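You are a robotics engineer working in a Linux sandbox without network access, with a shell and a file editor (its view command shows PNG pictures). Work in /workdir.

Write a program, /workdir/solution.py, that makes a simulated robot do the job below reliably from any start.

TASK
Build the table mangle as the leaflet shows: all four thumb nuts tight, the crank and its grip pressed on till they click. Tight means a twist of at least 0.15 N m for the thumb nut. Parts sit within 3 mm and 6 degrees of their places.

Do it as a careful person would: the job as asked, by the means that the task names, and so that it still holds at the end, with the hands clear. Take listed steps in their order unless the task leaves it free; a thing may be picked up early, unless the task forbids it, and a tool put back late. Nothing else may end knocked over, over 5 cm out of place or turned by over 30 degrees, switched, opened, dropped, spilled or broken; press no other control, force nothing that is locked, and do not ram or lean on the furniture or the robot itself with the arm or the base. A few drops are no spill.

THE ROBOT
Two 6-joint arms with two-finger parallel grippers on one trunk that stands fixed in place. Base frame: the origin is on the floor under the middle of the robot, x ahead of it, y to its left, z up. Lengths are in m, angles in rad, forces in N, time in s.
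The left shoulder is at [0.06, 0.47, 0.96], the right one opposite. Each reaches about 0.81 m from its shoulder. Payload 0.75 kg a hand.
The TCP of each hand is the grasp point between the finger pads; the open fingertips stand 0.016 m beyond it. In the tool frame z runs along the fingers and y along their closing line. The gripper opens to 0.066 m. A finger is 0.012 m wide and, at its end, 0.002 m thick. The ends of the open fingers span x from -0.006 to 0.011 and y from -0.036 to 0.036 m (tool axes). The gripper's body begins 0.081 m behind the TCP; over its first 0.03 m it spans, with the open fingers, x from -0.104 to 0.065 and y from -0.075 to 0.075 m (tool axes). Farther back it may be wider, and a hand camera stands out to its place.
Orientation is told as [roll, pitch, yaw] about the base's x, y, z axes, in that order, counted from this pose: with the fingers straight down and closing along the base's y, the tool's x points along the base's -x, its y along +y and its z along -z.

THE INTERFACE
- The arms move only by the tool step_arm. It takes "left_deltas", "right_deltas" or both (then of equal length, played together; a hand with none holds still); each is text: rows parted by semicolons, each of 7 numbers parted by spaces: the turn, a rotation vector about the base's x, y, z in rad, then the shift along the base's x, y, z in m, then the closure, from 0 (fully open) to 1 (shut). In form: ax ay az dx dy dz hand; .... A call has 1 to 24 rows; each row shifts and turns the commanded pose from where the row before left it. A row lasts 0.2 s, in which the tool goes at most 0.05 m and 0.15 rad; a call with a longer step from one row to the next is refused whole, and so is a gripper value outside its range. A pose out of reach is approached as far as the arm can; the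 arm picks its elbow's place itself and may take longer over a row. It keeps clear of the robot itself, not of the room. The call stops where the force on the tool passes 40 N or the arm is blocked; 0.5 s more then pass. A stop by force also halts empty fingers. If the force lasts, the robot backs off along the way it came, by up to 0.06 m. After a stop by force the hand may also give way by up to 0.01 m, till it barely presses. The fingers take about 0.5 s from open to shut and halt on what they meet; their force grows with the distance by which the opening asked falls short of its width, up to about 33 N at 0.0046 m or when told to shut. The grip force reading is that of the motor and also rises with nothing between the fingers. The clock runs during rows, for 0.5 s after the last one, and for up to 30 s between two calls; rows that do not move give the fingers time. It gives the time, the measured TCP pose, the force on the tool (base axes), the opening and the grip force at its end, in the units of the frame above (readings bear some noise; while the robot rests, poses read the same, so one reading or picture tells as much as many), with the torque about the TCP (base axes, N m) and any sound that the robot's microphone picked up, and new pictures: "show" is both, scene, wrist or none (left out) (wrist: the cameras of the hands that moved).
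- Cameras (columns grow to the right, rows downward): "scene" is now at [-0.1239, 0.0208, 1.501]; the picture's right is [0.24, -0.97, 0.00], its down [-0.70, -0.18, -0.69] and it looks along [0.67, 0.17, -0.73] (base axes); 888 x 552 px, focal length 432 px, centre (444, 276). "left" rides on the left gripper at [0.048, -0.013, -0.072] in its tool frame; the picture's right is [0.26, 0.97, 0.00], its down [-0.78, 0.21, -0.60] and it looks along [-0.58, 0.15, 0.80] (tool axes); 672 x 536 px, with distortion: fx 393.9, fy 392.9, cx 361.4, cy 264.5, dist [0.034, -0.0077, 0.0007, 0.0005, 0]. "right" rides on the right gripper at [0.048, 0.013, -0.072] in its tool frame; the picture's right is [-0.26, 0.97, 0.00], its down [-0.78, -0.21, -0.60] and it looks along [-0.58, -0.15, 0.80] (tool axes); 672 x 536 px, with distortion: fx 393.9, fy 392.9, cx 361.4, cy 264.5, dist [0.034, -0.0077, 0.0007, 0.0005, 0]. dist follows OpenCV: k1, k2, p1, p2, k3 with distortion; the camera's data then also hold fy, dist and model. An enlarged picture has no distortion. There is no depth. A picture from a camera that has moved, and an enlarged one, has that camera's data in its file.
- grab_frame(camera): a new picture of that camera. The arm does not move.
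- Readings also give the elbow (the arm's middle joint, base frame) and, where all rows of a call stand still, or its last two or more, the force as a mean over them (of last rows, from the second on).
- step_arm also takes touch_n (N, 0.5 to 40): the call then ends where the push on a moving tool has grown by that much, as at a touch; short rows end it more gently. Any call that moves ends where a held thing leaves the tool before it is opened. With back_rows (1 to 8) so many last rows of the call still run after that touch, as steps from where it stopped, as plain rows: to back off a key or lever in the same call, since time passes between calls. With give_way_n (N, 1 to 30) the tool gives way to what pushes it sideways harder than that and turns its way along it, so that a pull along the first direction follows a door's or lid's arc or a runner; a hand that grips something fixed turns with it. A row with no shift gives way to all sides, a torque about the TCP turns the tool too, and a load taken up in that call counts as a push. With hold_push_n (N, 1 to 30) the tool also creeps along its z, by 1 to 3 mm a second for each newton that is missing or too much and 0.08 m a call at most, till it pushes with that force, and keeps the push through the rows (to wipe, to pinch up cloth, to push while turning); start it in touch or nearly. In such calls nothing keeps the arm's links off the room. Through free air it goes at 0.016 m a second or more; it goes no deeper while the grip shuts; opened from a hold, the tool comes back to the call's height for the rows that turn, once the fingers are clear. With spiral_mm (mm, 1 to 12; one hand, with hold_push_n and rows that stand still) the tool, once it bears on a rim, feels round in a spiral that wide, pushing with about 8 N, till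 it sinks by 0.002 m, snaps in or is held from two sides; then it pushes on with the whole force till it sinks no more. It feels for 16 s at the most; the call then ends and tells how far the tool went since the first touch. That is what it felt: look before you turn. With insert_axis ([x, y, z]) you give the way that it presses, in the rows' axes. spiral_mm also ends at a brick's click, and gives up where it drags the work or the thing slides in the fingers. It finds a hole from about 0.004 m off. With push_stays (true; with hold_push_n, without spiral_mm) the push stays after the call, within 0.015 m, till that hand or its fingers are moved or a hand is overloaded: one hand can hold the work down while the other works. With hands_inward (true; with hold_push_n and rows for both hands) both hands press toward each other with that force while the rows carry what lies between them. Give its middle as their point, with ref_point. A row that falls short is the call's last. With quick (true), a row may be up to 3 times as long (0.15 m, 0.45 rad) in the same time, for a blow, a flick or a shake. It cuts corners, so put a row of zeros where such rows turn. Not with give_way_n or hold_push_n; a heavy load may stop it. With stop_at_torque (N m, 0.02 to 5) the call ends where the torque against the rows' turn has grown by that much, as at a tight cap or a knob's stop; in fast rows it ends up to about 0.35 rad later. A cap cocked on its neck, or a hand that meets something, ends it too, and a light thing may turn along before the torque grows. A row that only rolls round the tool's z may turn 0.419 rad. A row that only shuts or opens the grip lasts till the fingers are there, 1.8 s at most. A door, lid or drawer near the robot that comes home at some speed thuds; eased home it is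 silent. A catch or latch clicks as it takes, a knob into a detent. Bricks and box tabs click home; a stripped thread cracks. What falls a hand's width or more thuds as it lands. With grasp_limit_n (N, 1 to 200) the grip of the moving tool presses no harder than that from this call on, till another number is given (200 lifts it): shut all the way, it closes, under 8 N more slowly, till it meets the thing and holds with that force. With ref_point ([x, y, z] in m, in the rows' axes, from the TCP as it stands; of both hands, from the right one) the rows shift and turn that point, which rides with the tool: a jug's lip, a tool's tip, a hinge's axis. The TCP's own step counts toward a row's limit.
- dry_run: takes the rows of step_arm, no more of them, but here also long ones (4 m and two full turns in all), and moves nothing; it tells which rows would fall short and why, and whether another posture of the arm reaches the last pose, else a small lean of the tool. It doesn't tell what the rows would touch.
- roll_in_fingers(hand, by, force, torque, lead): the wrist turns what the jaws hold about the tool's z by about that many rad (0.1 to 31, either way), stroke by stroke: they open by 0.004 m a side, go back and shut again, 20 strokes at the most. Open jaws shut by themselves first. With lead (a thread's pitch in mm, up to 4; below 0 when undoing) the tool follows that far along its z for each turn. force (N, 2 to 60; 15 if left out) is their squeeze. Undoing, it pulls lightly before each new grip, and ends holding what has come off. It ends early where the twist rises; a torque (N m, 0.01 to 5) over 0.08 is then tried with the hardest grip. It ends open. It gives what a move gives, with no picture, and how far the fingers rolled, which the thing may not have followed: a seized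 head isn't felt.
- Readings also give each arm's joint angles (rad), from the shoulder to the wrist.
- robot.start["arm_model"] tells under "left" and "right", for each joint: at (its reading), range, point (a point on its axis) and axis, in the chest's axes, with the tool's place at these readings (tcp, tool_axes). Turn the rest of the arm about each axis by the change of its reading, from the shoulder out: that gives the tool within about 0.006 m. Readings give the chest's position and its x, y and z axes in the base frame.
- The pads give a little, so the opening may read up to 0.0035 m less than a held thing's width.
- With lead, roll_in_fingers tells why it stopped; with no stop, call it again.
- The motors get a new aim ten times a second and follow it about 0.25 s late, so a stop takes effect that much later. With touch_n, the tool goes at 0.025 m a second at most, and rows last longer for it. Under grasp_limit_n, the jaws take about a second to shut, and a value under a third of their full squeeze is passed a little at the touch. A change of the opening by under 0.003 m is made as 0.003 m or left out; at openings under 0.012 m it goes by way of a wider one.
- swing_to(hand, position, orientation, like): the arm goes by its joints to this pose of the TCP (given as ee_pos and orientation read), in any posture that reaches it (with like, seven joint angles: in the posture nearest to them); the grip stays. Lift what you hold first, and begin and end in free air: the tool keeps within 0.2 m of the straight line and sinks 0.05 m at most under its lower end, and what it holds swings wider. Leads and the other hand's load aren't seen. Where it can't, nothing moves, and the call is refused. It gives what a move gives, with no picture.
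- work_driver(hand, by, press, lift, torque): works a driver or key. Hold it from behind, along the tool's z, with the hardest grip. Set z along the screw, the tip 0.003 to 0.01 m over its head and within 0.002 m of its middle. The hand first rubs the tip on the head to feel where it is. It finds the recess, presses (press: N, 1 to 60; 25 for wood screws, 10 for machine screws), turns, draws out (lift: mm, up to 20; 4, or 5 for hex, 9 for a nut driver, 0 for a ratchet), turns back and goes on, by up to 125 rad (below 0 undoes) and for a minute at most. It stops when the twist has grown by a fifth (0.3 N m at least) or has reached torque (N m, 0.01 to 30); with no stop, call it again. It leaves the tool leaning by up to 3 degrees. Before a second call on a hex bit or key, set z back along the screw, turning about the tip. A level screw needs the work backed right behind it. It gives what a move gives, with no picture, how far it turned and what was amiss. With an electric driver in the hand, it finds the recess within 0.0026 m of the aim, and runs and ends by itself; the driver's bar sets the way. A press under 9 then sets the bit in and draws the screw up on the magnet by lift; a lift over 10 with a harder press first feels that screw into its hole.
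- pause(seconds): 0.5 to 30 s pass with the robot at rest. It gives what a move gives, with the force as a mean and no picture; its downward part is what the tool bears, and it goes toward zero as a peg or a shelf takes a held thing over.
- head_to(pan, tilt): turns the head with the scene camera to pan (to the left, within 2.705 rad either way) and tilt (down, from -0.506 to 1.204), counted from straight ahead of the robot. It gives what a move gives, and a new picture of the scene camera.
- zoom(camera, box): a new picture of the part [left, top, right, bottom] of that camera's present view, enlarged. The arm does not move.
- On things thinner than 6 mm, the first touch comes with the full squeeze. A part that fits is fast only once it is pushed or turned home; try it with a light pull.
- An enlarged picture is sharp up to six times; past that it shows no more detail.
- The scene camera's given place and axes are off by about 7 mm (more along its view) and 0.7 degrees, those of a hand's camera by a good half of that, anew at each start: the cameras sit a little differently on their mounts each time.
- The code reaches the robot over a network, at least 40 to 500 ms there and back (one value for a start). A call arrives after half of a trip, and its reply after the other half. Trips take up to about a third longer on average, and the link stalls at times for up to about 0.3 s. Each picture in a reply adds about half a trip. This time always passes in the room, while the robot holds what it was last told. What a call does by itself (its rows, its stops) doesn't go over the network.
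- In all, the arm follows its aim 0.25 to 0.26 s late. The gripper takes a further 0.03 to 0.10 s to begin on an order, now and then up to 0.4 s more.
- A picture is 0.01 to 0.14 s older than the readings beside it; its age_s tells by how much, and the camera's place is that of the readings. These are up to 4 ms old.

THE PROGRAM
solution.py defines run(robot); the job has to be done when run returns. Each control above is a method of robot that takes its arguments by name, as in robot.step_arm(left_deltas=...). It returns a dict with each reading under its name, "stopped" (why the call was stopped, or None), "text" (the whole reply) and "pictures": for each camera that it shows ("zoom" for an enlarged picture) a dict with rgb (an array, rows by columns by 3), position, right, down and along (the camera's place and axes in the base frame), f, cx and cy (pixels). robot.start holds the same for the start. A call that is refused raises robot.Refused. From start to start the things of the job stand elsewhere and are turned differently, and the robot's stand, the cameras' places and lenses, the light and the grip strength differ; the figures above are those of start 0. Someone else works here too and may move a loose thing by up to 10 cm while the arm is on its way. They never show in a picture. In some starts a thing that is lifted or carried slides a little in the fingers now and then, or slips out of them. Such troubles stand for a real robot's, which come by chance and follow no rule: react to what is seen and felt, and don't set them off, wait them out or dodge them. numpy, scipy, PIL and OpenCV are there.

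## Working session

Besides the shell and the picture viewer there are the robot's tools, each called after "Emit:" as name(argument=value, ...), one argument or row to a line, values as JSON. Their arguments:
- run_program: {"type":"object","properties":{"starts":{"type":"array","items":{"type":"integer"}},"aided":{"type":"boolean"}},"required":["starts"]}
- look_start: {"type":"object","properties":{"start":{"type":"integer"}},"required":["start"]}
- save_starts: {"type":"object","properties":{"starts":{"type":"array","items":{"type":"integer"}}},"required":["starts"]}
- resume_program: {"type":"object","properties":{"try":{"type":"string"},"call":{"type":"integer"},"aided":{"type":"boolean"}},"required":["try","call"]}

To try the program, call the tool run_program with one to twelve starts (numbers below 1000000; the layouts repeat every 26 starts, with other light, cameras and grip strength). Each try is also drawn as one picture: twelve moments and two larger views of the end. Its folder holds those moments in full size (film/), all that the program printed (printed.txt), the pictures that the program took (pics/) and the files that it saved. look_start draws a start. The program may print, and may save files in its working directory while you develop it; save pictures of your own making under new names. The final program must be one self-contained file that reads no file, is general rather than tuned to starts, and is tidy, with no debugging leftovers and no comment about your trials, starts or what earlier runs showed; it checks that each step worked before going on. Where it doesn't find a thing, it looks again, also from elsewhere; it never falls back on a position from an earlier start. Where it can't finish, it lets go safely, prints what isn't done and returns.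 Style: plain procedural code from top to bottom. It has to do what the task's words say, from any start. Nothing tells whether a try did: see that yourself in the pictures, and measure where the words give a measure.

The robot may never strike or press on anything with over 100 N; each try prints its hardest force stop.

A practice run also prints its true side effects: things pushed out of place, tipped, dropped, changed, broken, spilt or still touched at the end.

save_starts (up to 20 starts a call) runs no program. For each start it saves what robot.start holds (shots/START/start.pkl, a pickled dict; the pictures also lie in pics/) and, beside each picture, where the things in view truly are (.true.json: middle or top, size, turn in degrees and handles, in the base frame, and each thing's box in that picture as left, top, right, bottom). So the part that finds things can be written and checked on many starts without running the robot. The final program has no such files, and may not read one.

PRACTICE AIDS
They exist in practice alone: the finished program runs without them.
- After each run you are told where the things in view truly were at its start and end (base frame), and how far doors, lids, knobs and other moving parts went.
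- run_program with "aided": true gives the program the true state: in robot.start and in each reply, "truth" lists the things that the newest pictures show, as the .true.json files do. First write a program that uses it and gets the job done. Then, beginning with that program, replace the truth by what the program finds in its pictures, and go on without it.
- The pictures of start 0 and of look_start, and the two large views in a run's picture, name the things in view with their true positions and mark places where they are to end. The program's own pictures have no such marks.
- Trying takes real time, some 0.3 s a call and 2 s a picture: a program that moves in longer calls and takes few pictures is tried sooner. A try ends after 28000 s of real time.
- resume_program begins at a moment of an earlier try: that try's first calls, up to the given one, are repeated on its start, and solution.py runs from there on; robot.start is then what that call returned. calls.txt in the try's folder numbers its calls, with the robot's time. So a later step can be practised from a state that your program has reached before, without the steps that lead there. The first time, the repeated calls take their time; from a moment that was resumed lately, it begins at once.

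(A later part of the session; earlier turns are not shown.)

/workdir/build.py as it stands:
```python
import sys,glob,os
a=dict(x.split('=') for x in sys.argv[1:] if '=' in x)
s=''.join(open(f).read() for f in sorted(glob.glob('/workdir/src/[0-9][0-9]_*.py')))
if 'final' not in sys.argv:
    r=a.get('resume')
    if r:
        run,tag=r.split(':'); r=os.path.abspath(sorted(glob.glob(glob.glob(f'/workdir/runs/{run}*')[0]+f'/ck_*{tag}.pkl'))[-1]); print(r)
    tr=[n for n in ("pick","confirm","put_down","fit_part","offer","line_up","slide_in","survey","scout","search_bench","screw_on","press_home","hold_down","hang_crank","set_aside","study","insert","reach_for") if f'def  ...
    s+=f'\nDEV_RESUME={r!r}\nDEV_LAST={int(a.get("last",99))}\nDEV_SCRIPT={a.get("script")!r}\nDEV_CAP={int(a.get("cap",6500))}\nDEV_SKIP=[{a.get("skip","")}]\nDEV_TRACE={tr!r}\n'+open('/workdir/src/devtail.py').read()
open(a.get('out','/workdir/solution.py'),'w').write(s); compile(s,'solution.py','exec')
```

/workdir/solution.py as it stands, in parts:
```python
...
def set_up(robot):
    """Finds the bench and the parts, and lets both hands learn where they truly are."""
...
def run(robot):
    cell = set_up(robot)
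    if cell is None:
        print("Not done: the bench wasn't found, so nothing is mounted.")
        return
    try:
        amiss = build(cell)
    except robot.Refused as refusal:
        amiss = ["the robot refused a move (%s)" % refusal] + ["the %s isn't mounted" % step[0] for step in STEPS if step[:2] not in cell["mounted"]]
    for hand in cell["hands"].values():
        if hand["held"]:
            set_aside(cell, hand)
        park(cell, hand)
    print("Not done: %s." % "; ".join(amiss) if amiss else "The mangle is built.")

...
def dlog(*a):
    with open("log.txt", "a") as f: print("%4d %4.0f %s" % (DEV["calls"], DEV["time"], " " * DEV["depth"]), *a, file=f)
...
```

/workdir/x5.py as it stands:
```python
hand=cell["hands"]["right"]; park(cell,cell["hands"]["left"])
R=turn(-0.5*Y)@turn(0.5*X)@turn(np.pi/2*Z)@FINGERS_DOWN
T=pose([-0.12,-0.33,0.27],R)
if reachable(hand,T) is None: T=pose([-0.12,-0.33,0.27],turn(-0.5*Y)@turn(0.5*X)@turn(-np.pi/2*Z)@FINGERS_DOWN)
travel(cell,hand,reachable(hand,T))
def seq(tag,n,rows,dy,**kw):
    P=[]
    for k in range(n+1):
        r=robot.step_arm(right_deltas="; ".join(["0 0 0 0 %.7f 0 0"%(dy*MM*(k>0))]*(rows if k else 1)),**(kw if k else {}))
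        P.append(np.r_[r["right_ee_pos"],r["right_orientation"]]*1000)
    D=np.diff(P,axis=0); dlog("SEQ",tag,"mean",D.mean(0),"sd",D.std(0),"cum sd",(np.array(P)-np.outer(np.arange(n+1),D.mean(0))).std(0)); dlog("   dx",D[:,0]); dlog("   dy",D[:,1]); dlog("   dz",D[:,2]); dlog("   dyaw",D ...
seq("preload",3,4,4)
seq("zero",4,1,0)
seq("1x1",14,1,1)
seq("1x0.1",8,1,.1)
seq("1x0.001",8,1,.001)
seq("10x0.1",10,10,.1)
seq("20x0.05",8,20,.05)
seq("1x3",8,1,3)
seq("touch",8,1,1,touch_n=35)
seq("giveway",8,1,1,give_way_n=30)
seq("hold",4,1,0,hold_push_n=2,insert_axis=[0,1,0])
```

Emit:
run_program(
  starts=[1],
)

```text
start 1: the program ran to its end; ended at 243 s after 121 calls; force stops 0; side effects: none; picture: runs/036_start1/film.png
truly, at the start (base frame, m): drip pan middle [0.468, -0.075, 0.76], turned -90.0 degrees; side frame middle [0.463, 0.405, 0.829], turned -90.0 degrees; lower bearing middle [0.242, 0.323, 0.761], turned -5.0 degrees; upper bearing middle [0.26, 0.409, 0.766], turned -110.0 degrees; rubber buffer middle [0.256, -0.12, 0.759], turned 33.0 degrees; side frame middle [0.463, 0.48, 0.829], turned -90.0 degrees; lower bearing middle [0.358, 0.48, 0.761], turned -90.0 degrees; upper bearing middle [0.312, 0.457, 0.766], turned 91.0 degrees; rubber buffer middle [0.232, -0.211, 0.759], turned 78.0 degrees; drive roller middle [0.267, 0.14, 0.774], turned 0.0 degrees; top roller middle [0.337, 0.15, 0.774], turned 0.0 degrees; top bar middle [0.378, 0.33, 0.763], turned 0.0 degrees; thumb nut middle [0.283, -0.02, 0.757], turned -90.0 degrees; thumb nut middle [0.242, -0.044, 0.757], turned -9.0 degrees; thumb nut middle [0.278, -0.167, 0.757], turned 64.0 degrees; thumb nut middle [0.324, -0.184, 0.757], turned 119.0 degrees
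truly, at the end (base frame, m): drip pan middle [0.468, -0.075, 0.76], turned -90.0 degrees; side frame middle [0.463, 0.405, 0.829], turned -90.0 degrees; lower bearing middle [0.242, 0.323, 0.761], turned -5.0 degrees; upper bearing middle [0.26, 0.409, 0.766], turned -110.0 degrees; rubber buffer middle [0.256, -0.12, 0.759], turned 33.0 degrees; side frame middle [0.463, 0.48, 0.829], turned -90.0 degrees; lower bearing middle [0.358, 0.48, 0.761], turned -90.0 degrees; upper bearing middle [0.312, 0.457, 0.766], turned 91.0 degrees; rubber buffer middle [0.232, -0.211, 0.759], turned 78.0 degrees; drive roller middle [0.267, 0.14, 0.774], turned 0.0 degrees; top roller middle [0.337, 0.15, 0.774], turned 0.0 degrees; top bar middle [0.378, 0.33, 0.763], turned 0.0 degrees; thumb nut middle [0.283, -0.02, 0.757], turned -90.0 degrees; thumb nut middle [0.242, -0.044, 0.757], turned -9.0 degrees; thumb nut middle [0.278, -0.167, 0.757], turned 64.0 degrees; thumb nut middle [0.324, -0.184, 0.757], turned 119.0 degrees
```

```bash
cd /workdir; grep -a -A200 "SEQ preload" runs/036_start1/log.txt | cut -c11-220
```

```text
 SEQ preload mean [ 0.4 14.8 -0.3 -1.7  0.  -1.3] sd [1.1 2.1 0.6 1.7 0.  2.6] cum sd [0.7 1.3 0.4 1.  0.  1.6]
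    dx [-0.4 -0.4  2. ]
    dy [12.  15.3 17.2]
    dz [-1.1 -0.3  0.4]
    dyaw [-5.  0.  1.]
 SEQ zero mean [0.1 0.2 0.2 0.  0.  0. ] sd [0.1 0.  0.  0.  0.  0. ] cum sd [0.1 0.  0.  0.  0.  0. ]
    dx [0.  0.1 0.3 0.1]
    dy [0.2 0.2 0.1 0.2]
    dz [0.2 0.2 0.2 0.1]
    dyaw [0. 0. 0. 0.]
 SEQ 1x1 mean [-0.   0.9 -0.   0.1  0.   0. ] sd [0.4 0.5 0.5 1.  0.8 0.8] cum sd [0.3 0.5 0.4 0.7 0.5 0.5]
    dx [-0.4 -0.4  0.2  0.3  0.2 -0.4 -0.1  0.2  0.2 -0.6  0.5  0.1 -0.6  0.7]
    dy [0.7 0.4 1.8 0.8 1.8 0.8 0.5 0.7 0.7 1.8 0.8 0.2 0.7 0.9]
    dz [-0.3 -0.4  0.2 -0.2  0.2 -0.4 -1.   0.8 -0.2  0.7 -0.4  0.3  0.1  0.1]
    dyaw [ 0.  0.  0.  0.  0.  0. -2.  2.  0.  0.  0.  0.  0.  0.]
 SEQ 1x0.1 mean [ 0.1  0.3 -0.   0.   0.   0. ] sd [0.1 0.2 0.4 0.5 1.  0. ] cum sd [0.1 0.2 0.4 0.5 0.6 0. ]
    dx [ 0.3  0.1  0.   0.1  0.1  0.1  0.2 -0.1]
    dy [0.6 0.3 0.2 0.4 0.3 0.2 0.1 0.1]
    dz [-0.1  0.2  0.2  0.1  0.1  0.2  0.2 -1.2]
    dyaw [0. 0. 0. 0. 0. 0. 0. 0.]
 SEQ 1x0.001 mean [ 0.1  0.1  0.1 -0.1  0.   0.1] sd [0.1 0.1 0.1 0.3 0.  0.3] cum sd [0.1 0.  0.1 0.3 0.  0.3]
    dx [0.1 0.  0.1 0.2 0.1 0.  0.1 0. ]
    dy [0.1 0.1 0.1 0.2 0.1 0.1 0.1 0. ]
    dz [0.1 0.1 0.  0.3 0.  0.  0.  0. ]
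    dyaw [0. 0. 0. 0. 0. 0. 1. 0.]
 SEQ 10x0.1 mean [-0.2  0.9 -0.   0.1  0.2  0.1] sd [0.5 0.5 0.5 1.6 0.7 2.5] cum sd [0.4 0.5 0.5 1.2 0.5 1.4]
    dx [ 0.  -1.   0.   0.  -0.8  0.3 -0.7  0.1  0.6 -0.3]
    dy [0.1 1.1 0.4 0.5 1.3 0.7 1.6 1.  0.9 1.5]
    dz [-0.2  0.   0.3  0.1 -0.3 -1.1  0.2 -0.4  0.8  0.5]
    dyaw [-1.  0.  0.  0.  0. -2.  6. -4.  2.  0.]
 SEQ 20x0.05 mean [ 0.1  2.  -0.1  0.   0.2  0. ] sd [0.6 0.5 0.5 1.  0.7 0.9] cum sd [0.4 0.5 0.4 0.9 0.6 0.9]
    dx [ 0.2  0.3  0.5 -0.6 -0.2  0.7 -0.9  0.8]
    dy [2.  1.6 1.3 2.2 1.9 1.3 2.6 2.9]
    dz [ 0.  -0.9 -0.4  0.2  0.4 -0.8  0.7 -0.1]
    dyaw [ 0.  0. -2.  0.  0.  1.  1.  0.]
 SEQ 1x3 mean [ 0.   2.9 -0.1  0.  -0.2  0. ] sd [0.5 0.6 0.8 1.  1.1 1.1] cum sd [0.6 0.5 0.6 0.8 0.9 0.9]
    dx [ 0.  -0.6 -0.8  0.8  0.6  0.4  0.3 -0.4]
    dy [1.7 2.5 3.5 2.6 2.7 3.2 3.1 3.8]
    dz [-1.5 -0.2  1.  -0.6  0.7 -1.   0.5  0.5]
    dyaw [-2.  0.  0.  0.  1. -1.  2.  0.]
 SEQ touch mean [-0.1  0.9 -0.   0.2  0.  -0.2] sd [0.1 0.5 0.4 0.7 0.5 0.4] cum sd [0.1 0.3 0.4 0.6 0.3 0.4]
    dx [-0.1  0.  -0.2 -0.2 -0.2  0.1  0.  -0.2]
    dy [1.1 0.2 0.6 1.7 0.8 0.9 0.3 1.6]
    dz [-0.4  0.2 -0.2 -0.8  0.1  0.3  0.1  0.4]
    dyaw [ 0.  0. -1. -1.  0.  0.  0.  0.]
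 SEQ giveway mean [0.  1.  0.  0.  0.1 0.2] sd [0.2 0.4 0.5 0.  0.3 0.7] cum sd [0.2 0.3 0.3 0.  0.3 0.6]
    dx [ 0.  -0.1  0.4  0.2  0.   0.  -0.2  0. ]
    dy [0.8 0.7 1.  0.8 1.  1.  2.  0.4]
    dz [-0.8  0.4  0.4 -0.3  0.3 -0.7  0.4  0.3]
    dyaw [0. 0. 2. 0. 0. 0. 0. 0.]
 SEQ hold mean [-0.1  0.7 -0.3  0.   0.  -0.5] sd [0.2 0.1 0.5 0.  1.4 0.9] cum sd [0.1 0.1 0.3 0.  1.  0.6]
    dx [ 0.1 -0.4  0.1 -0.2]
    dy [0.6 0.6 0.9 0.8]
    dz [-1.1 -0.2  0.   0. ]
    dyaw [-2.  0.  0.  0.]
 END real 218 cpu 38
```

```bash
cd /workdir; sed -n '28,31p;70,72p' runs/036_start1/calls.txt | cut -c1-400; cat > x6.py <<'EOF'
hand=cell["hands"]["right"]
def rd(r): return np.r_[r["right_ee_pos"],r["right_orientation"]]*1000
def seq(tag,rows,k,v,pre):
    row=lambda v:" ".join("%.8f"%(v*(i==k)) for i in range(6))+" 0"
    a=rd(robot.step_arm(right_deltas="; ".join([row(pre)]*2+[row(0)]*3)))
    b=rd(robot.step_arm(right_deltas="; ".join([row(v)]*rows+[row(0)]*3)))
    dlog("SEQ",tag,rows,v,"asked %.2f"%(rows*v*1000),"got",b-a)
for v in (0.0004,0.0006,0.0014,0.0016,0.004,0.006,0.0124,0.0126,0.014,0.016):
    seq("yaw",20,2,v,0.02)
    robot.step_arm(right_deltas="; ".join(["0 0 -0.1 0 0 0 0"]*int(round(v*20/0.1+1)))); robot.step_arm(right_deltas="0 0 0.05 0 0 0 0")
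for v in (0.00004,0.00006,0.00014,0.00016,0.00044,0.00054,0.00124,0.00146):
    seq("y",20,4,v,0.004)
EOF
cat > /tmp/p.py <<'EOF'
s=open('/workdir/solution.py').read()
s=s.replace('            cell = set_up(robot)\n        dlog("origin"','            cell = {"origin": np.zeros(3), "hands": {"right": None}}\n        dlog("origin"')
open('/workdir/solution.py','w').write(s)
EOF
python build.py script=x6.py; python /tmp/p.py
```

```text
28 101.1 s step_arm
29 102.7 s step_arm
30 104.2 s step_arm
31 105.8 s step_arm
70 144.2 s step_arm
71 147.0 s step_arm
72 149.8 s step_arm
```

Emit:
run_program(
  starts=[1],
)

```text
start 1: the program ran to its end; ended at 152 s after 56 calls; force stops 0; side effects: none; picture: runs/037_start1/film.png
truly, at the start (base frame, m): drip pan middle [0.468, -0.075, 0.76], turned -90.0 degrees; side frame middle [0.463, 0.405, 0.829], turned -90.0 degrees; lower bearing middle [0.242, 0.323, 0.761], turned -5.0 degrees; upper bearing middle [0.26, 0.409, 0.766], turned -110.0 degrees; rubber buffer middle [0.256, -0.12, 0.759], turned 33.0 degrees; side frame middle [0.463, 0.48, 0.829], turned -90.0 degrees; lower bearing middle [0.358, 0.48, 0.761], turned -90.0 degrees; upper bearing middle [0.312, 0.457, 0.766], turned 91.0 degrees; rubber buffer middle [0.232, -0.211, 0.759], turned 78.0 degrees; drive roller middle [0.267, 0.14, 0.774], turned 0.0 degrees; top roller middle [0.337, 0.15, 0.774], turned 0.0 degrees; top bar middle [0.378, 0.33, 0.763], turned 0.0 degrees; thumb nut middle [0.283, -0.02, 0.757], turned -90.0 degrees; thumb nut middle [0.242, -0.044, 0.757], turned -9.0 degrees; thumb nut middle [0.278, -0.167, 0.757], turned 64.0 degrees; thumb nut middle [0.324, -0.184, 0.757], turned 119.0 degrees
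truly, at the end (base frame, m): drip pan middle [0.468, -0.075, 0.76], turned -90.0 degrees; side frame middle [0.463, 0.405, 0.829], turned -90.0 degrees; lower bearing middle [0.242, 0.323, 0.761], turned -5.0 degrees; upper bearing middle [0.26, 0.409, 0.766], turned -110.0 degrees; rubber buffer middle [0.256, -0.12, 0.759], turned 33.0 degrees; side frame middle [0.463, 0.48, 0.829], turned -90.0 degrees; lower bearing middle [0.358, 0.48, 0.761], turned -90.0 degrees; upper bearing middle [0.312, 0.457, 0.766], turned 91.0 degrees; rubber buffer middle [0.232, -0.211, 0.759], turned 78.0 degrees; drive roller middle [0.267, 0.14, 0.774], turned 0.0 degrees; top roller middle [0.337, 0.15, 0.774], turned 0.0 degrees; top bar middle [0.378, 0.33, 0.763], turned 0.0 degrees; thumb nut middle [0.283, -0.02, 0.757], turned -90.0 degrees; thumb nut middle [0.242, -0.044, 0.757], turned -9.0 degrees; thumb nut middle [0.278, -0.167, 0.757], turned 64.0 degrees; thumb nut middle [0.324, -0.184, 0.757], turned 119.0 degrees
```

```bash
cd /workdir; cut -c11-220 runs/037_start1/log.txt | head -30
```

```text
 origin [0. 0. 0.]
 SEQ yaw 20 0.0004 asked 8.00 got [ 0.  -0.4  0.2 -2.  -1.   7. ]
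 SEQ yaw 20 0.0006 asked 12.00 got [ 0.   0.2 -0.1  4.   1.  12. ]
 SEQ yaw 20 0.0014 asked 28.00 got [-0.3  0.   0.5  0.   0.  31. ]
 SEQ yaw 20 0.0016 asked 32.00 got [ 0.2  0.1  0.   0.   1.  31. ]
 SEQ yaw 20 0.004 asked 80.00 got [ 0.3  1.   0.2  5.  -2.  77. ]
 SEQ yaw 20 0.006 asked 120.00 got [  0.1  -1.6   0.3  -2.    1.  113. ]
 SEQ yaw 20 0.0124 asked 248.00 got [ -0.3  -0.2  -0.4   7.    2.  248. ]
 SEQ yaw 20 0.0126 asked 252.00 got [ -0.6   0.3  -0.4   2.    2.  246. ]
 SEQ yaw 20 0.014 asked 280.00 got [ -0.2   0.1   0.2   9.    2.  281. ]
 SEQ yaw 20 0.016 asked 320.00 got [ -0.8   1.    0.3   9.    3.  331. ]
 SEQ y 20 4e-05 asked 0.80 got [ 0.6  0.4  0.7  2.  -1.   0. ]
 SEQ y 20 6e-05 asked 1.20 got [-0.6  3.5  0.   0.   0.   0. ]
 SEQ y 20 0.00014 asked 2.80 got [0.5 2.9 1.8 0.  0.  0. ]
 SEQ y 20 0.00016 asked 3.20 got [ 0.2  4.6  0.8  0.  -3.   0. ]
 SEQ y 20 0.00044 asked 8.80 got [0.7 6.6 0.3 0.  0.  0. ]
 SEQ y 20 0.00054 asked 10.80 got [0.7 9.5 0.2 0.  0.  0. ]
 SEQ y 20 0.00124 asked 24.80 got [ 0.8 24.   0.2 -2.   0.   0. ]
 SEQ y 20 0.00146 asked 29.20 got [ 0.1 30.3 -1.3  0.   0.   0. ]
 END real 107 cpu 1
```

```bash
cd /workdir; for d in runs/0{28,29,30,31,32,35}*; do n=$(grep -a -n "=== STEP 16" $d/log.txt 2>/dev/null | head -1 | cut -d: -f1); if [ -n "$n" ]; then echo "$d"; tail -n +$n $d/log.txt | grep -a "STEP\|slide_to\| rub \|goal$\|press_home =" | awk '{$2="";print}' | sed 's/plan \([a-z]*\) .*\] [0-9.]*s/plan \1/; s/z@pick \[[^]]*\]//; s/ real.*//; s/  */ /g' | uniq -f1 | cut -c1-90 | tr '\n' ';' | cut -c1-1500; echo; fi; done; sed -n 1,94p src/20_models.py
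```

```text
runs/028_start4
1666 === STEP 16 ('crank', 0);1666 plan crank right cost 8.6 n1 w22 z@stop [ 2. 5. -8.] goal;1685 plan crank right cost 2.0 n1 w22 z@stop [ 2. 5. -8.] goal;1696 slide_to 10.5 True [ -0.1 -12. 0. ];1699 slide_to 1.0 True [ 0. -2.6 0.3];1711 === STEP 17 ('grip', 0);1711 plan grip right cost 1.1 n1 w22 z@stop [ 3. 5. -8.] goal;1731 plan grip right cost 0.5 n1 w22 z@stop [ 2. 5. -8.] goal;1782 slide_to 17.3 True [ -2. -11.8 -1.9];1785 slide_to 1.0 True [-10.1 -3.5 0.9];1800 slide_to 17.3 True [ 2.1 -14.7 -2.5];1803 slide_to 1.0 True [ 1.8 1. -3.1];1827 slide_to 17.3 True [ 0. -17. -0.9];1830 slide_to 1.0 True [-1.3 -0.4 -0. ];1840 plan grip right cost 0.6 n1 w22 z@stop [ 2. 6. -8.] goal;1855 slide_to 17.3 True [ 3.4 -17.5 0.4];1858 slide_to 1.0 True [ 6.8 0.7 -0.6];1881 slide_to 17.3 True [ 0.8 -16.1 0. ];1884 slide_to 1.0 True [ 5.3 1.5 -1. ];1905 slide_to 17.3 True [ -0.8 -17.3 1.4];1908 slide_to 1.0 True [ 2.3 -0.3 0.3];1920 plan grip right cost 0.8 n1 w22 z@stop [ 3. 7. -6.] goal;1965 slide_to 17.3 True [ -1. -17.8 -0.7];1968 slide_to 1.0 True [-2.7 -3.4 -0.3];1991 slide_to 17.3 True [ 2.7 -16.6 -0.4];1994 slide_to 1.0 True [-0.3 -2.6 -0.7];2026 slide_to 17.3 True [ -6. -19. 0.2];2029 slide_to 1.0 True [-7.3 -3. 1.9];2042 plan grip right cost 0.8 n1 w22 z@stop [ 2. 8. -6.] goal;2053 slide_to 17.3 True [ -0.4 -16.4 0.9];2056 slide_to 1.0 True [-1.5 0.7 1.6];2091 slide_to 17.3 True [ -2.1 -16.8 -0.4];2094 slide_to 1.0 True [-5.1 0.1 1.9];2117 slide_to 17.3 True [ 4.5 -18.2 -4.7

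runs/029_start105
1217 === STEP 16 ('crank', 0);1217 plan crank right cost 8.4 n1 w22 z@stop [ 8. 3. -5.] goal;1234 plan crank right cost 3.2 n1 w22 z@stop [ 8. 3. -5.] goal;1251 rub [ -0.7 -13.2 -0.4];1254 slide_to 11.0 True [ -0.4 -11.4 0.1];1257 slide_to 1.0 True [-0.2 -3.2 -0.5];1283 rub [ -1.4 -15.3 -4.3];1310 rub [ 2. -14.7 -1.7];1313 slide_to 11.0 True [ 2.8 -14. -1.3];1318 rub [ 1. -13.6 -2.1];1344 rub [ 2. -14.8 -5.9];1347 slide_to 1.0 False [ 1.9 -15.1 -6.2];1360 plan crank right cost 5.3 n1 w22 z@stop [ 8. 3. -5.] goal;1378 plan crank right cost 3.0 n1 w22 z@stop [ 8. 3. -5.] goal;1391 slide_to 11.0 True [ -0.8 -13.4 -0.4];1394 slide_to 1.0 True [ 1.2 -4.3 -0.2];1421 rub [ -0.2 -13.8 -4.1];1424 slide_to 11.0 True [ 0.6 -14.1 -3.5];1428 rub [ 0.8 -13.6 -3.8];1443 slide_to 1.0 True [ 2. -3.9 -0.3];1463 plan crank right cost 5.2 n1 w22 z@stop [ 8. 3. -5.] goal;1480 plan crank right cost 3.2 n1 w22 z@stop [ 8. 3. -5.] goal;1492 slide_to 11.0 True [ 3.9 -14.2 1.8];1495 slide_to 1.0 True [ 2.6 -2.6 -0.4];1508 === STEP 17 ('grip', 0);1538 plan grip right cost 0.4 n1 w22 z@stop [ 0. 3. -9.] goal;1558 plan grip right cost 0.3 n1 w22 z@stop [ 0. 3. -9.] goal;1602 rub [ 0.7 -24.8 -3.6];1620 slide_to 17.3 True [ -0.4 -15. -1.5];1652 rub [ 0.3 -24.2 -2.7];1685 rub [ -0.3 -23.7 -2. ];1689 slide_to 17.3 True [ -0.9 -17.4 2.2];1696 rub [ 4. -4.2 6. ];1729 rub [10.3 -3.4 13.3];1733 slide_to 1.0 False [11.1 -3.9 14.4];1736 plan grip right cost 0.3 n1 w22 z@stop [ -0. 3. -10.] goal;1792 rub [ 350.7 -1

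runs/030_start105
706 === STEP 16 ('crank', 0);706 plan crank right cost 8.4 n1 w22 z@stop [ 9. 2. -5.] goal;723 plan crank right cost 6.9 n1 w22 z@stop [ 9. 2. -5.] goal;743 slide_to 8.0 True [ 1.5 -10. 0.5];747 slide_to 1.0 True [ 0.7 -2.4 0.3];787 press_home = True;787 === STEP 17 ('grip', 0);856 plan grip right cost 0.8 n1 w22 z@stop [ 7. 2. -7.] goal;874 plan grip right cost 0.5 n1 w22 z@stop [ 7. 2. -7.] goal;896 rub [ 2.9 -21.9 -2.6];922 rub [ 3.1 -22.3 -2.6];926 slide_to 14.3 False [ 7.6 -23.1 -3. ];947 slide_to 14.3 True [ 2.4 -16.3 1. ];951 slide_to 1.0 True [-0. -0.9 0.6];988 press_home = True;if + 1 == len(STEPS): print("AMISS", finish(cell));crank, = cell["mounted"]["crank", 0], [cell["mounted"][step[:2]] for step in STEPS[:-1]];

runs/030_start137
637 === STEP 16 ('crank', 0);637 plan crank right cost 3.4 n1 w22 z@stop [ 2. 9. -4.] goal;653 plan crank right cost 3.0 n1 w22 z@stop [ 2. 9. -5.] goal;677 slide_to 8.0 True [ 0.3 -8.9 -0.6];681 slide_to 1.0 True [ 0.4 -1.1 -1. ];718 press_home = True;718 === STEP 17 ('grip', 0);718 plan grip right cost 3.0 n1 w22 z@stop [ 7. 2. -7.] goal;734 plan grip right cost 2.4 n1 w22 z@stop [ 7. 2. -7.] goal;755 slide_to 14.3 True [ 0.9 -13.5 1.6];759 slide_to 1.0 True [ 0.4 -1.7 1.6];797 press_home = True;if + 1 == len(STEPS): print("AMISS", finish(cell));crank, = cell["mounted"]["crank", 0], [cell["mounted"][step[:2]] for step in STEPS[:-1]];

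runs/030_start152
691 === STEP 16 ('crank', 0);714 plan crank left cost 8.8 n1 w22 z@stop [ 9. 2. -5.] goal;733 plan crank left cost 6.6 n1 w22 z@stop [ 8. 2. -5.] goal;750 slide_to 8.0 True [ -0. -11.1 0.1];754 slide_to 1.0 True [ 0.2 -1.9 -0.1];789 press_home = True;789 === STEP 17 ('grip', 0);842 plan grip left cost 7.6 n1 w22 z@stop [ 7. 0. -7.] goal;876 plan grip left cost 3.5 n1 w22 z@stop [ 7. 0. -7.] goal;899 plan grip left cost 3.4 n1 w22 z@stop [ 7. -0. -7.] goal;933 slide_to 14.3 True [ 1.4 -16.1 0.1];937 slide_to 1.0 True [ 1.3 0.6 -0.3];970 press_home = True;if + 1 == len(STEPS): print("AMISS", finish(cell));crank, = cell["mounted"]["crank", 0], [cell["mounted"][step[:2]] for step in STEPS[:-1]];

runs/031_start156
1769 === STEP 16 ('crank', 0);1811 plan crank right cost 6.2 n1 w22 z@stop [ 8. 3. -5.] goal;1828 plan crank right cost 3.7 n1 w22 z@stop [ 8. 3. -5.] goal;1843 rub [ 0.7 -12.9 -0.3];1847 slide_to 8.0 True [ 0.3 -9.1 -0.7];1851 slide_to 1.0 True [ 0.6 -2.4 -0.1];1926 press_home = True;1933 === STEP 17 ('grip', 0);1933 plan grip right cost 2.1 n1 w22 z@stop [ 7. 3. -7.] goal;1949 plan grip right cost 1.8 n1 w22 z@stop [ 7. 3. -6.] goal;1974 rub [ 1.1 -23.3 -2.3];2007 rub [ -1.6 -23.3 -4.7];2011 slide_to 14.3 False [ -2.3 -24. -8.1];2067 rub [ -1.2 -23.9 -4.3];2100 rub [ 0.2 -21.9 0.6];2104 slide_to 14.3 False [ -0.1 -22.1 0.1];2116 plan grip right cost 1.7 n1 w22 z@stop [ 7. 4. -7.] goal;2128 plan grip right cost 1.8 n1 w22 z@stop [ 7. 4. -7.] goal;2149 rub [ 0.7 -24.5 -2.7];2182 rub [ 3.5 -24.7 -0.5];2186 slide_to 14.3 False [ 8. -24.8 -1.7];2224 rub [ -1.1 -25.3 -8. ];2256 rub [ -0.3 -27.9 -7.7];2260 slide_to 14.3 False [ -0.1 -26. -12.7];2274 plan grip right cost 1.8 n1 w22 z@stop [ 7. 4. -7.] goal;2288 plan grip right cost 1.7 n1 w22 z@stop [ 7.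 4. -7.] goal;2310 rub [ 0.9 -24.4 -2.5];2328 rub [ 0.8 -22.6 0.2];2331 slide_to 14.3 False [ 0.8 -22.6 0.6];2384 rub [ 2.3 -27.7 8.2];2413 rub [ 1.1 -29.7 1.4];2416 slide_to 14.3 False [ 1.4 -29.1 1.8];2428 plan grip right cost 1.9 n1 w22 z@stop [ 7. 4. -7.] goal;2435 plan grip right cost 1.8 n1 w22 z@stop [ 7. 4. -7.] goal;2448 plan grip right cost 1.7 n1 w22 z@stop [ 7. 4. -7.] goal;2476 rub [ -0.8 -24.1 -5.4];2502 rub [ -1.8 -25

runs/031_start174
1045 === STEP 16 ('crank', 0);1045 plan crank right cost 7.2 n1 w22 z@stop [ 8. 3. -5.] goal;1061 plan crank right cost 3.5 n1 w22 z@stop [ 8. 3. -5.] goal;1075 slide_to 8.0 True [-0. -8. 0.3];1079 slide_to 1.0 True [-0. -1.6 0. ];1115 press_home = True;1120 === STEP 17 ('grip', 0);1120 plan grip right cost 0.6 n1 w22 z@stop [ 7. 2. -7.] goal;1162 rub [ 0.3 -23.8 -0.4];1194 rub [ 1. -24.3 -1.8];1198 slide_to 14.3 False [ -0.9 -23.5 -1.2];1215 rub [ -1.6 -21.9 0.4];1219 slide_to 14.3 True [ -0.9 -18.3 0.6];1225 rub [ 2.2 -16.7 2.7];1259 rub [ 0.9 -16.4 0.9];1264 slide_to 1.0 False [ -0.1 -17.6 0.7];1276 plan grip right cost 1.0 n1 w22 z@stop [-0. 5. -9.] goal;1292 plan grip right cost 0.3 n1 w22 z@stop [ 0. 5. -9.] goal;1313 rub [ -0.6 -24.2 -3.7];1346 rub [ 0. -24.3 -5.4];1350 slide_to 14.3 False [ 3.9 -24.3 -5.4];1371 rub [ 0.4 -24. -3.1];1402 rub [ 1.4 -23.8 -1.9];1406 slide_to 14.3 False [ 4.2 -24.4 -2.3];1409 plan grip right cost 1.6 n1 w22 z@stop [ 7. 4. -6.] goal;1429 rub [ -2.4 -18.3 -1.8];1433 slide_to 14.3 True [ -1.7 -13.9 0.6];1437 slide_to 1.0 True [-0.4 -3.3 1. ];1451 press_home = True;1451 === STEP 18 finish;

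runs/031_start181
986 === STEP 16 ('crank', 0);995 plan crank left cost 4.5 n1 w22 z@stop [ 5. 3. -8.] goal;1000 plan crank left cost 6.2 n1 w22 z@stop [ 8. 5. -4.] goal;1044 plan crank left cost 6.2 n1 w22 z@stop [ 5. 3. -8.] goal;1059 plan crank left cost 4.5 n1 w22 z@stop [ 5. 3. -8.] goal;1084 rub [ -0.5 -14.6 -0.4];1117 rub [ 0.4 -13. -0.9];1121 slide_to 8.0 True [ 0.8 -6.6 -1.4];1125 slide_to 1.0 True [ 0.1 -2.6 -0.9];1162 press_home = True;1167 === STEP 17 ('grip', 0);1167 plan grip right cost 1.5 n1 w22 z@stop [ 4. 5. -8.] goal;1179 plan grip right cost 1.1 n1 w22 z@stop [ 4. 5. -8.] goal;1194 rub [ 3. -23.8 0.1];1228 rub [ -0.2 -22.5 1.8];1232 slide_to 14.3 False [ -0.1 -22.4 2. ];1253 rub [ -3. -31.1 -12.1];1279 rub [ -0.4 -34.1 -10.6];1283 slide_to 14.3 False [ -0.1 -31.2 -10.1];1295 plan grip right cost 1.5 n1 w22 z@stop [ 7. 3. -7.] goal;1312 plan grip right cost 1.0 n1 w22 z@stop [ 7. 3. -7.] goal;1331 rub [ 0.3 -22.5 -0.5];1335 slide_to 14.3 True [ 0.2 -14.4 1.6];1339 slide_to 1.0 True [-0.2 -2.6 1.4];1370 press_home = True;1370 === STEP 18 finish;

runs/032_start208
1306 === STEP 16 ('crank', 0);1339 plan crank right cost 5.5 n1 w22 z@stop [ 8. 3. -5.] goal;1353 plan crank right cost 3.7 n1 w22 z@stop [ 8. 3. -5.] goal;1368 rub [ -0.1 -13.6 0.2];1372 slide_to 8.0 True [ 0.6 -10.3 -0.8];1376 slide_to 1.0 True [-0. -4. -0.2];1411 press_home = True;1416 === STEP 17 ('grip', 0);1416 plan grip right cost 2.2 n1 w22 z@stop [ 7. 3. -7.] goal;1428 plan grip right cost 1.6 n1 w22 z@stop [ 7. 3. -7.] goal;1442 slide_to 14.3 True [ 0. -14.1 -0.6];1446 slide_to 1.0 True [ 0.3 -1.9 0.2];1479 press_home = True;1479 === STEP 18 finish;

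runs/032_start231
1081 === STEP 16 ('crank', 0);1107 plan crank right cost 1.0 n1 w22 z@stop [ 0. 9. -5.] goal;1111 plan crank right cost 0.8 n1 w22 z@stop [ 0. 6. -8.] goal;1137 plan crank right cost 0.4 n1 w22 z@stop [-0. 6. -8.] goal;1157 rub [ 2.8 -16. -0.4];1183 slide_to 8.0 True [ 0.1 -7. 0.2];1187 slide_to 1.0 True [ 0.1 -1.8 0.4];1199 press_home = True;1202 === STEP 17 ('grip', 0);1202 plan grip right cost 0.6 n1 w22 z@stop [ 0. 5. -9.] goal;1218 plan grip right cost 0.3 n1 w22 z@stop [-0. 5. -9.] goal;1234 slide_to 14.3 True [ 0.4 -13.3 0.1];1238 slide_to 1.0 True [ 0.1 -1.1 -0.2];1269 press_home = True;1269 === STEP 18 finish;

runs/035_start263
1100 === STEP 16 ('crank', 0);1130 plan crank right cost 7.3 n1 w22 z@stop [ 8. 3. -5.] goal;1148 plan crank right cost 6.1 n1 w22 z@stop [ 8. 3. -5.] goal;1170 rub [ 1.5 -16.4 1.2];1207 rub [ 1.4 -18.1 5.1];1212 slide_to 8.0 False [ 2.1 -18. 4.5];1239 rub [ 1.8 -18.6 3.9];1267 rub [ 2.5 -18.9 -6.2];1270 slide_to 8.0 False [ 2.4 -19.6 -7.7];1308 plan crank right cost 1.4 n1 w22 z@stop [ 0. 9. -3.] goal;1312 plan crank right cost 2.0 n1 w22 z@stop [ 1. 9. -5.] goal;1335 plan crank right cost 1.0 n1 w22 z@stop [ 1. 9. -5.] goal;1364 rub [ 1.3 -12.3 -4.2];1397 rub [ 1.8 -14. -6. ];1402 slide_to 8.0 False [ 1.8 -13.8 -5.7];1425 rub [ 2.3 -21.1 2.1];1447 rub [ 1.9 -13.7 -5.9];1452 slide_to 8.0 False [ 2. -14.1 -5.8];1456 plan crank right cost 1.1 n1 w22 z@stop [ 1. 9. -4.] goal;1500 rub [ 3.4 -21.7 2.2];1529 rub [ 2.3 -22.1 0.7];1534 slide_to 8.0 False [ 3.3 -21.6 1.5];1550 rub [ 3.3 -21.5 -0.6];1569 rub [ 1.4 -21.3 -0.4];1574 slide_to 8.0 False [ 2.8 -21.4 -0.5];1589 plan crank right cost 1.6 n1 w22 z@stop [ 1. 9. -5.] goal;1599 plan crank right cost 1.2 n1 w22 z@stop [ 1. 9. -3.] goal;1626 plan crank right cost 1.1 n1 w22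 z@stop [ 1. 9. -3.] goal;1650 slide_to 8.0 True [ 0. -7.6 0.1];1654 slide_to 1.0 True [-0.2 -0.5 -0. ];if do_step(cell, STEPS[index]):;

runs/035_start266
992 === STEP 16 ('crank', 0);

runs/035_start274
1054 === STEP 16 ('crank', 0);1066 plan crank left cost 5.9 n1 w22 z@stop [ 8. 3. -5.] goal;1109 plan crank right cost 3.4 n1 w22 z@stop [ 3. 9. -4.] goal;1126 plan crank right cost 3.1 n1 w22 z@stop [ 3. 9. -4.] goal;1170 rub [ 0.1 -16.7 -11.3];1186 rub [ 8. -14.9 -9. ];1190 slide_to 8.0 False [ 6. -15.8 -9.9];1219 rub [ -0.1 -17.4 -6.3];1253 rub [ -0.4 -17.7 -8.8];1257 slide_to 8.0 False [ 1.5 -18.1 -11. ];1270 plan crank right cost 1.1 n1 w22 z@stop [ 1. 9. -5.] goal;1298 plan crank right cost 1.0 n1 w22 z@stop [ 1. 9. -5.] goal;1327 rub [ 0. -12.6 -4.3];1361 rub [ 1.1 -13.2 -4.3];1366 slide_to 8.0 False [ 1.1 -12.8 -3.8];1387 rub [ -0.2 -16.7 -4.1];1392 slide_to 8.0 True [ 0.1 -11.6 -3.8];1398 rub [ 1. -11.5 -3.8];1426 rub [ 1.2 -11.1 -3. ];1431 slide_to 1.0 False [ 0.9 -11.3 -4. ];1445 plan crank right cost 2.2 n1 w22 z@stop [ 7. 4. -7.] goal;if do_step(cell, STEPS[index]):;



# ---------------------------------------------------------------- the bench, the parts and the hands (mm)
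# Parts are drawn as they stand in the finished mangle: x to the back, y to the left, z up.

BOTH = (-1, 1)
PIN = np.array([0, -21.7, -50.1])


def span(half, middle=0.0):
    return middle - half, middle + half


def frame_leg(side):
    return solid([(side * x, s * y, z) for s in BOTH for x, y, z in (
        (8.6, 8, 36), (36, 8, 36), (8.6, 8, 141.2), (36, 8, 141.2), (9.8, 6.8, 143), (34.8, 6.8, 143))])


def roller(stub):
    return shape([rod(20, span(80), Y, bevels=(2, 2)), rod(8, (80, 113), Y), rod(8, (-113, -80), Y)]
                 + [rod(5, (-133, -113), Y, bevels=(0.5, 0))] * stub, spacing=1.5)


def crank(*more):
    return shape([rod(11, (-22, 0), Y), block(span(6.6), (-21.7, -14.2), (-58, -6), foot=0.7, corner=0.7), rod(4, (-46, -21.7), Y, PIN * Z, (0.6, 0)), *more],
                 [hole(6, (0, 0, 0), Y), hole(6, (0, -22, 0), -Y)], spacing=0.7)


def pan():
    """The pan: four walls, a floor, and the edges of its rounded foot and rolled rim."""
    walls = [block(span(0.7, s * 48.3), span(77), (0, 19.6)) for s in BOTH] + [block(span(48), span(0.7, s * 77.3), (0, 19.6)) for s in BOTH]
    hull = shape([solid(oblong(span(48.5), span(77.2), 1, 6) + oblong(span(50.2), span(78.7), 20.1, 7))],
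                 [mark(oblong(span(47.4), span(76.4), 20.1, 5), Z)], spacing=1.5)
    return dict(shape(walls + [block(span(48), span(77), (0, 1.5))], spacing=2), **{key: hull[key] for key in EDGE_KEYS})


def finger(side):
    """A finger, its pad in the plane y = 0. Only the outline near its tip is matched in pictures."""
    wedge = solid([(x, side * y, 16) for x in (-1.55, 8.35) for y in (0.14, 1.86)]
                  + [(x, side * y, -36) for x in (-19.8, 18.75) for y in (5.1, 24.7)])
    root = solid([(x, side * y, z) for z, xs, ys in ((-36, (-20, 20), (5, 26)), (-42, (-27, 27), (5, 31)), (-52, (-28, 28), (5, 33)),
                                                     (-70, (-24, 24), (5, 33))) for x in xs for y in ys])
    model = shape([wedge, root], spacing=0.8)
    keep = model["points"][:, 2] > -22 * MM
    return dict(model, **{key: model[key][keep] for key in EDGE_KEYS if key != "sharp"}, sharp=np.zeros(keep.sum(), bool))


SHAPES = {
    "board": shape([block((-230.4, 69.8), span(369.8), (-10, 0))], spacing=3),
    "holders": shape(
        [block(span(43, 5.2), span(15, y), (0, 14.1)) for y in (255, 330)]
        + [block(span(3.3, x + s * 12.4), span(4.9, y), (0, 26.3), top=0.6) for x in (-121.2, -191.2) for y in (-100, 100) for s in BOTH]
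        + [block(span(9.1, x), span(4.9, y), (0, 16)) for x in (-121.2, -191.2) for y in (-100, 100)]
        + [rod(4.6, (0, 9.4), at=(35.3, -347, 0)), block((-18.4, -8.8), span(7.8, -347), (0, 13.5))],
        [square(span(37, 5.2), span(9, y), 14.11) for y in (255, 330)], spacing=1.5),
    "base": shape(
        [block(span(59.8), span(112.3), (3.5, 16.2), top=1.5, corner=1.6)]
        + [block(span(41.6), span(13.5, s * 95), (16.2, 36), top=1.3) for s in BOTH]
        + [block(span(2, s * 53.3), span(49.7), (16.2, 22), top=1) for s in BOTH],
        [square(span(37.6), span(9.5, s * 95), 36.01) for s in BOTH], spacing=1.5),
    "drip pan": pan(),
    "frame": shape([block(span(36), span(8), (0, 36))] + [frame_leg(s) for s in BOTH]
                   + [rod(3, (143, 158), at=(s * 24, 0, 0), bevels=(0, 0.9)) for s in BOTH], spacing=1.0),
    "lower bearing": shape(
        [block(span(8.05), span(13.6), (0, 15.9))]
        + [block((s * 8.05, s * 16), (t * 8.6, t * 13.6), (0, 15.9)) for s in BOTH for t in BOTH]
        + [block((s * 8.6, s * 16), (t * 8.6, t * 13.6), (15.9, 22.7), top=1.2) for s in BOTH for t in BOTH], spacing=0.7),
    "upper bearing": shape(
        [block(span(8.05), span(13.6), (6.8, 22.8)), rod(3, (22.8, 31.8), bevels=(0, 0.9))]
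        + [block((s * 8.05, s * 16), (t * 8.6, t * 13.6), (6.8, 22.8)) for s in BOTH for t in BOTH]
        + [block((s * 8.6, s * 16), (t * 8.6, t * 13.6), (0, 6.8), foot=1.2) for s in BOTH for t in BOTH], spacing=0.7),
    "drive roller": roller(1),
    "top roller": roller(0),
    "buffer": shape([block(span(7.9), span(13.9), (0, 17.6))], [hole(3.85, (0, 0, 17.6), Z), hole(3.85, (0, 0, 0), -Z)], spacing=0.7),
    "top bar": shape(
        [block(span(35.8), (s * 83.2, s * 106.9), (0, 7.8)) for s in BOTH]
        + [block(span(14.7), span(83.2), (0, 7.7)), block(span(8), span(60), (7.7, 25.8), top=2.1)],
        [hole(3.95, (s * 24, t * 95, 7.8), Z) for s in BOTH for t in BOTH], spacing=1.2),
    "thumb nut": shape([rod(8.05, (0, 3.8)), rod(10.8, (3.8, 14.9))], [hole(3.95, (0, 0, 14.9), Z), hole(3.95, (0, 0, 0), -Z)], spacing=0.7),
    "crank": crank(),
    "grip": shape([rod(11, (-40.3, 0), Y, bevels=(3.05, 0))], [hole(5.2, (0, 0, 0), Y)], spacing=0.7),
    "crank with grip": crank(rod(11, (-41, -1), Y, PIN, (3, 0))),
    "table": shape([block((-236, 330), span(388), (-40, -10))], spacing=8),
    "leaflet": shape([solid([(x + back, y, z) for x, z in ((84, -10), (176, 288)) for y in (-232, 204) for back in (0, 40)])], spacing=8),
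    "palm": shape([block((-36, 40), span(76), (-94, -66)), block((42, 66), span(12), (-91, -68)), block((-28, 28), span(28), (-140, -94)),
                   solid([(x, y, z) for y in span(29) for x, z in ((-28, -108), (-28, -125), (-66, -128), (-106, -107), (-93, -83), (-55, -100))])],
                  spacing=4),
    "wrist": shape([block(span(38), span(36), (-222, -135))], spacing=6),
    "forearm": shape([block(span(30), span(38), (-110, 15)), block(span(27), span(30), (-300, -110))], spacing=8),
    "upper arm": shape([block((-65, 35), span(45), (0, 340))], spacing=12),
    "platform": shape([block((-300, 183), span(700), (-170, -124))] + [rod(72, (-124, 25), at=(60, s * 470, 0)) for s in BOTH], spacing=8),
    "left finger": finger(1),
    "right finger": finger(-1),
}
```

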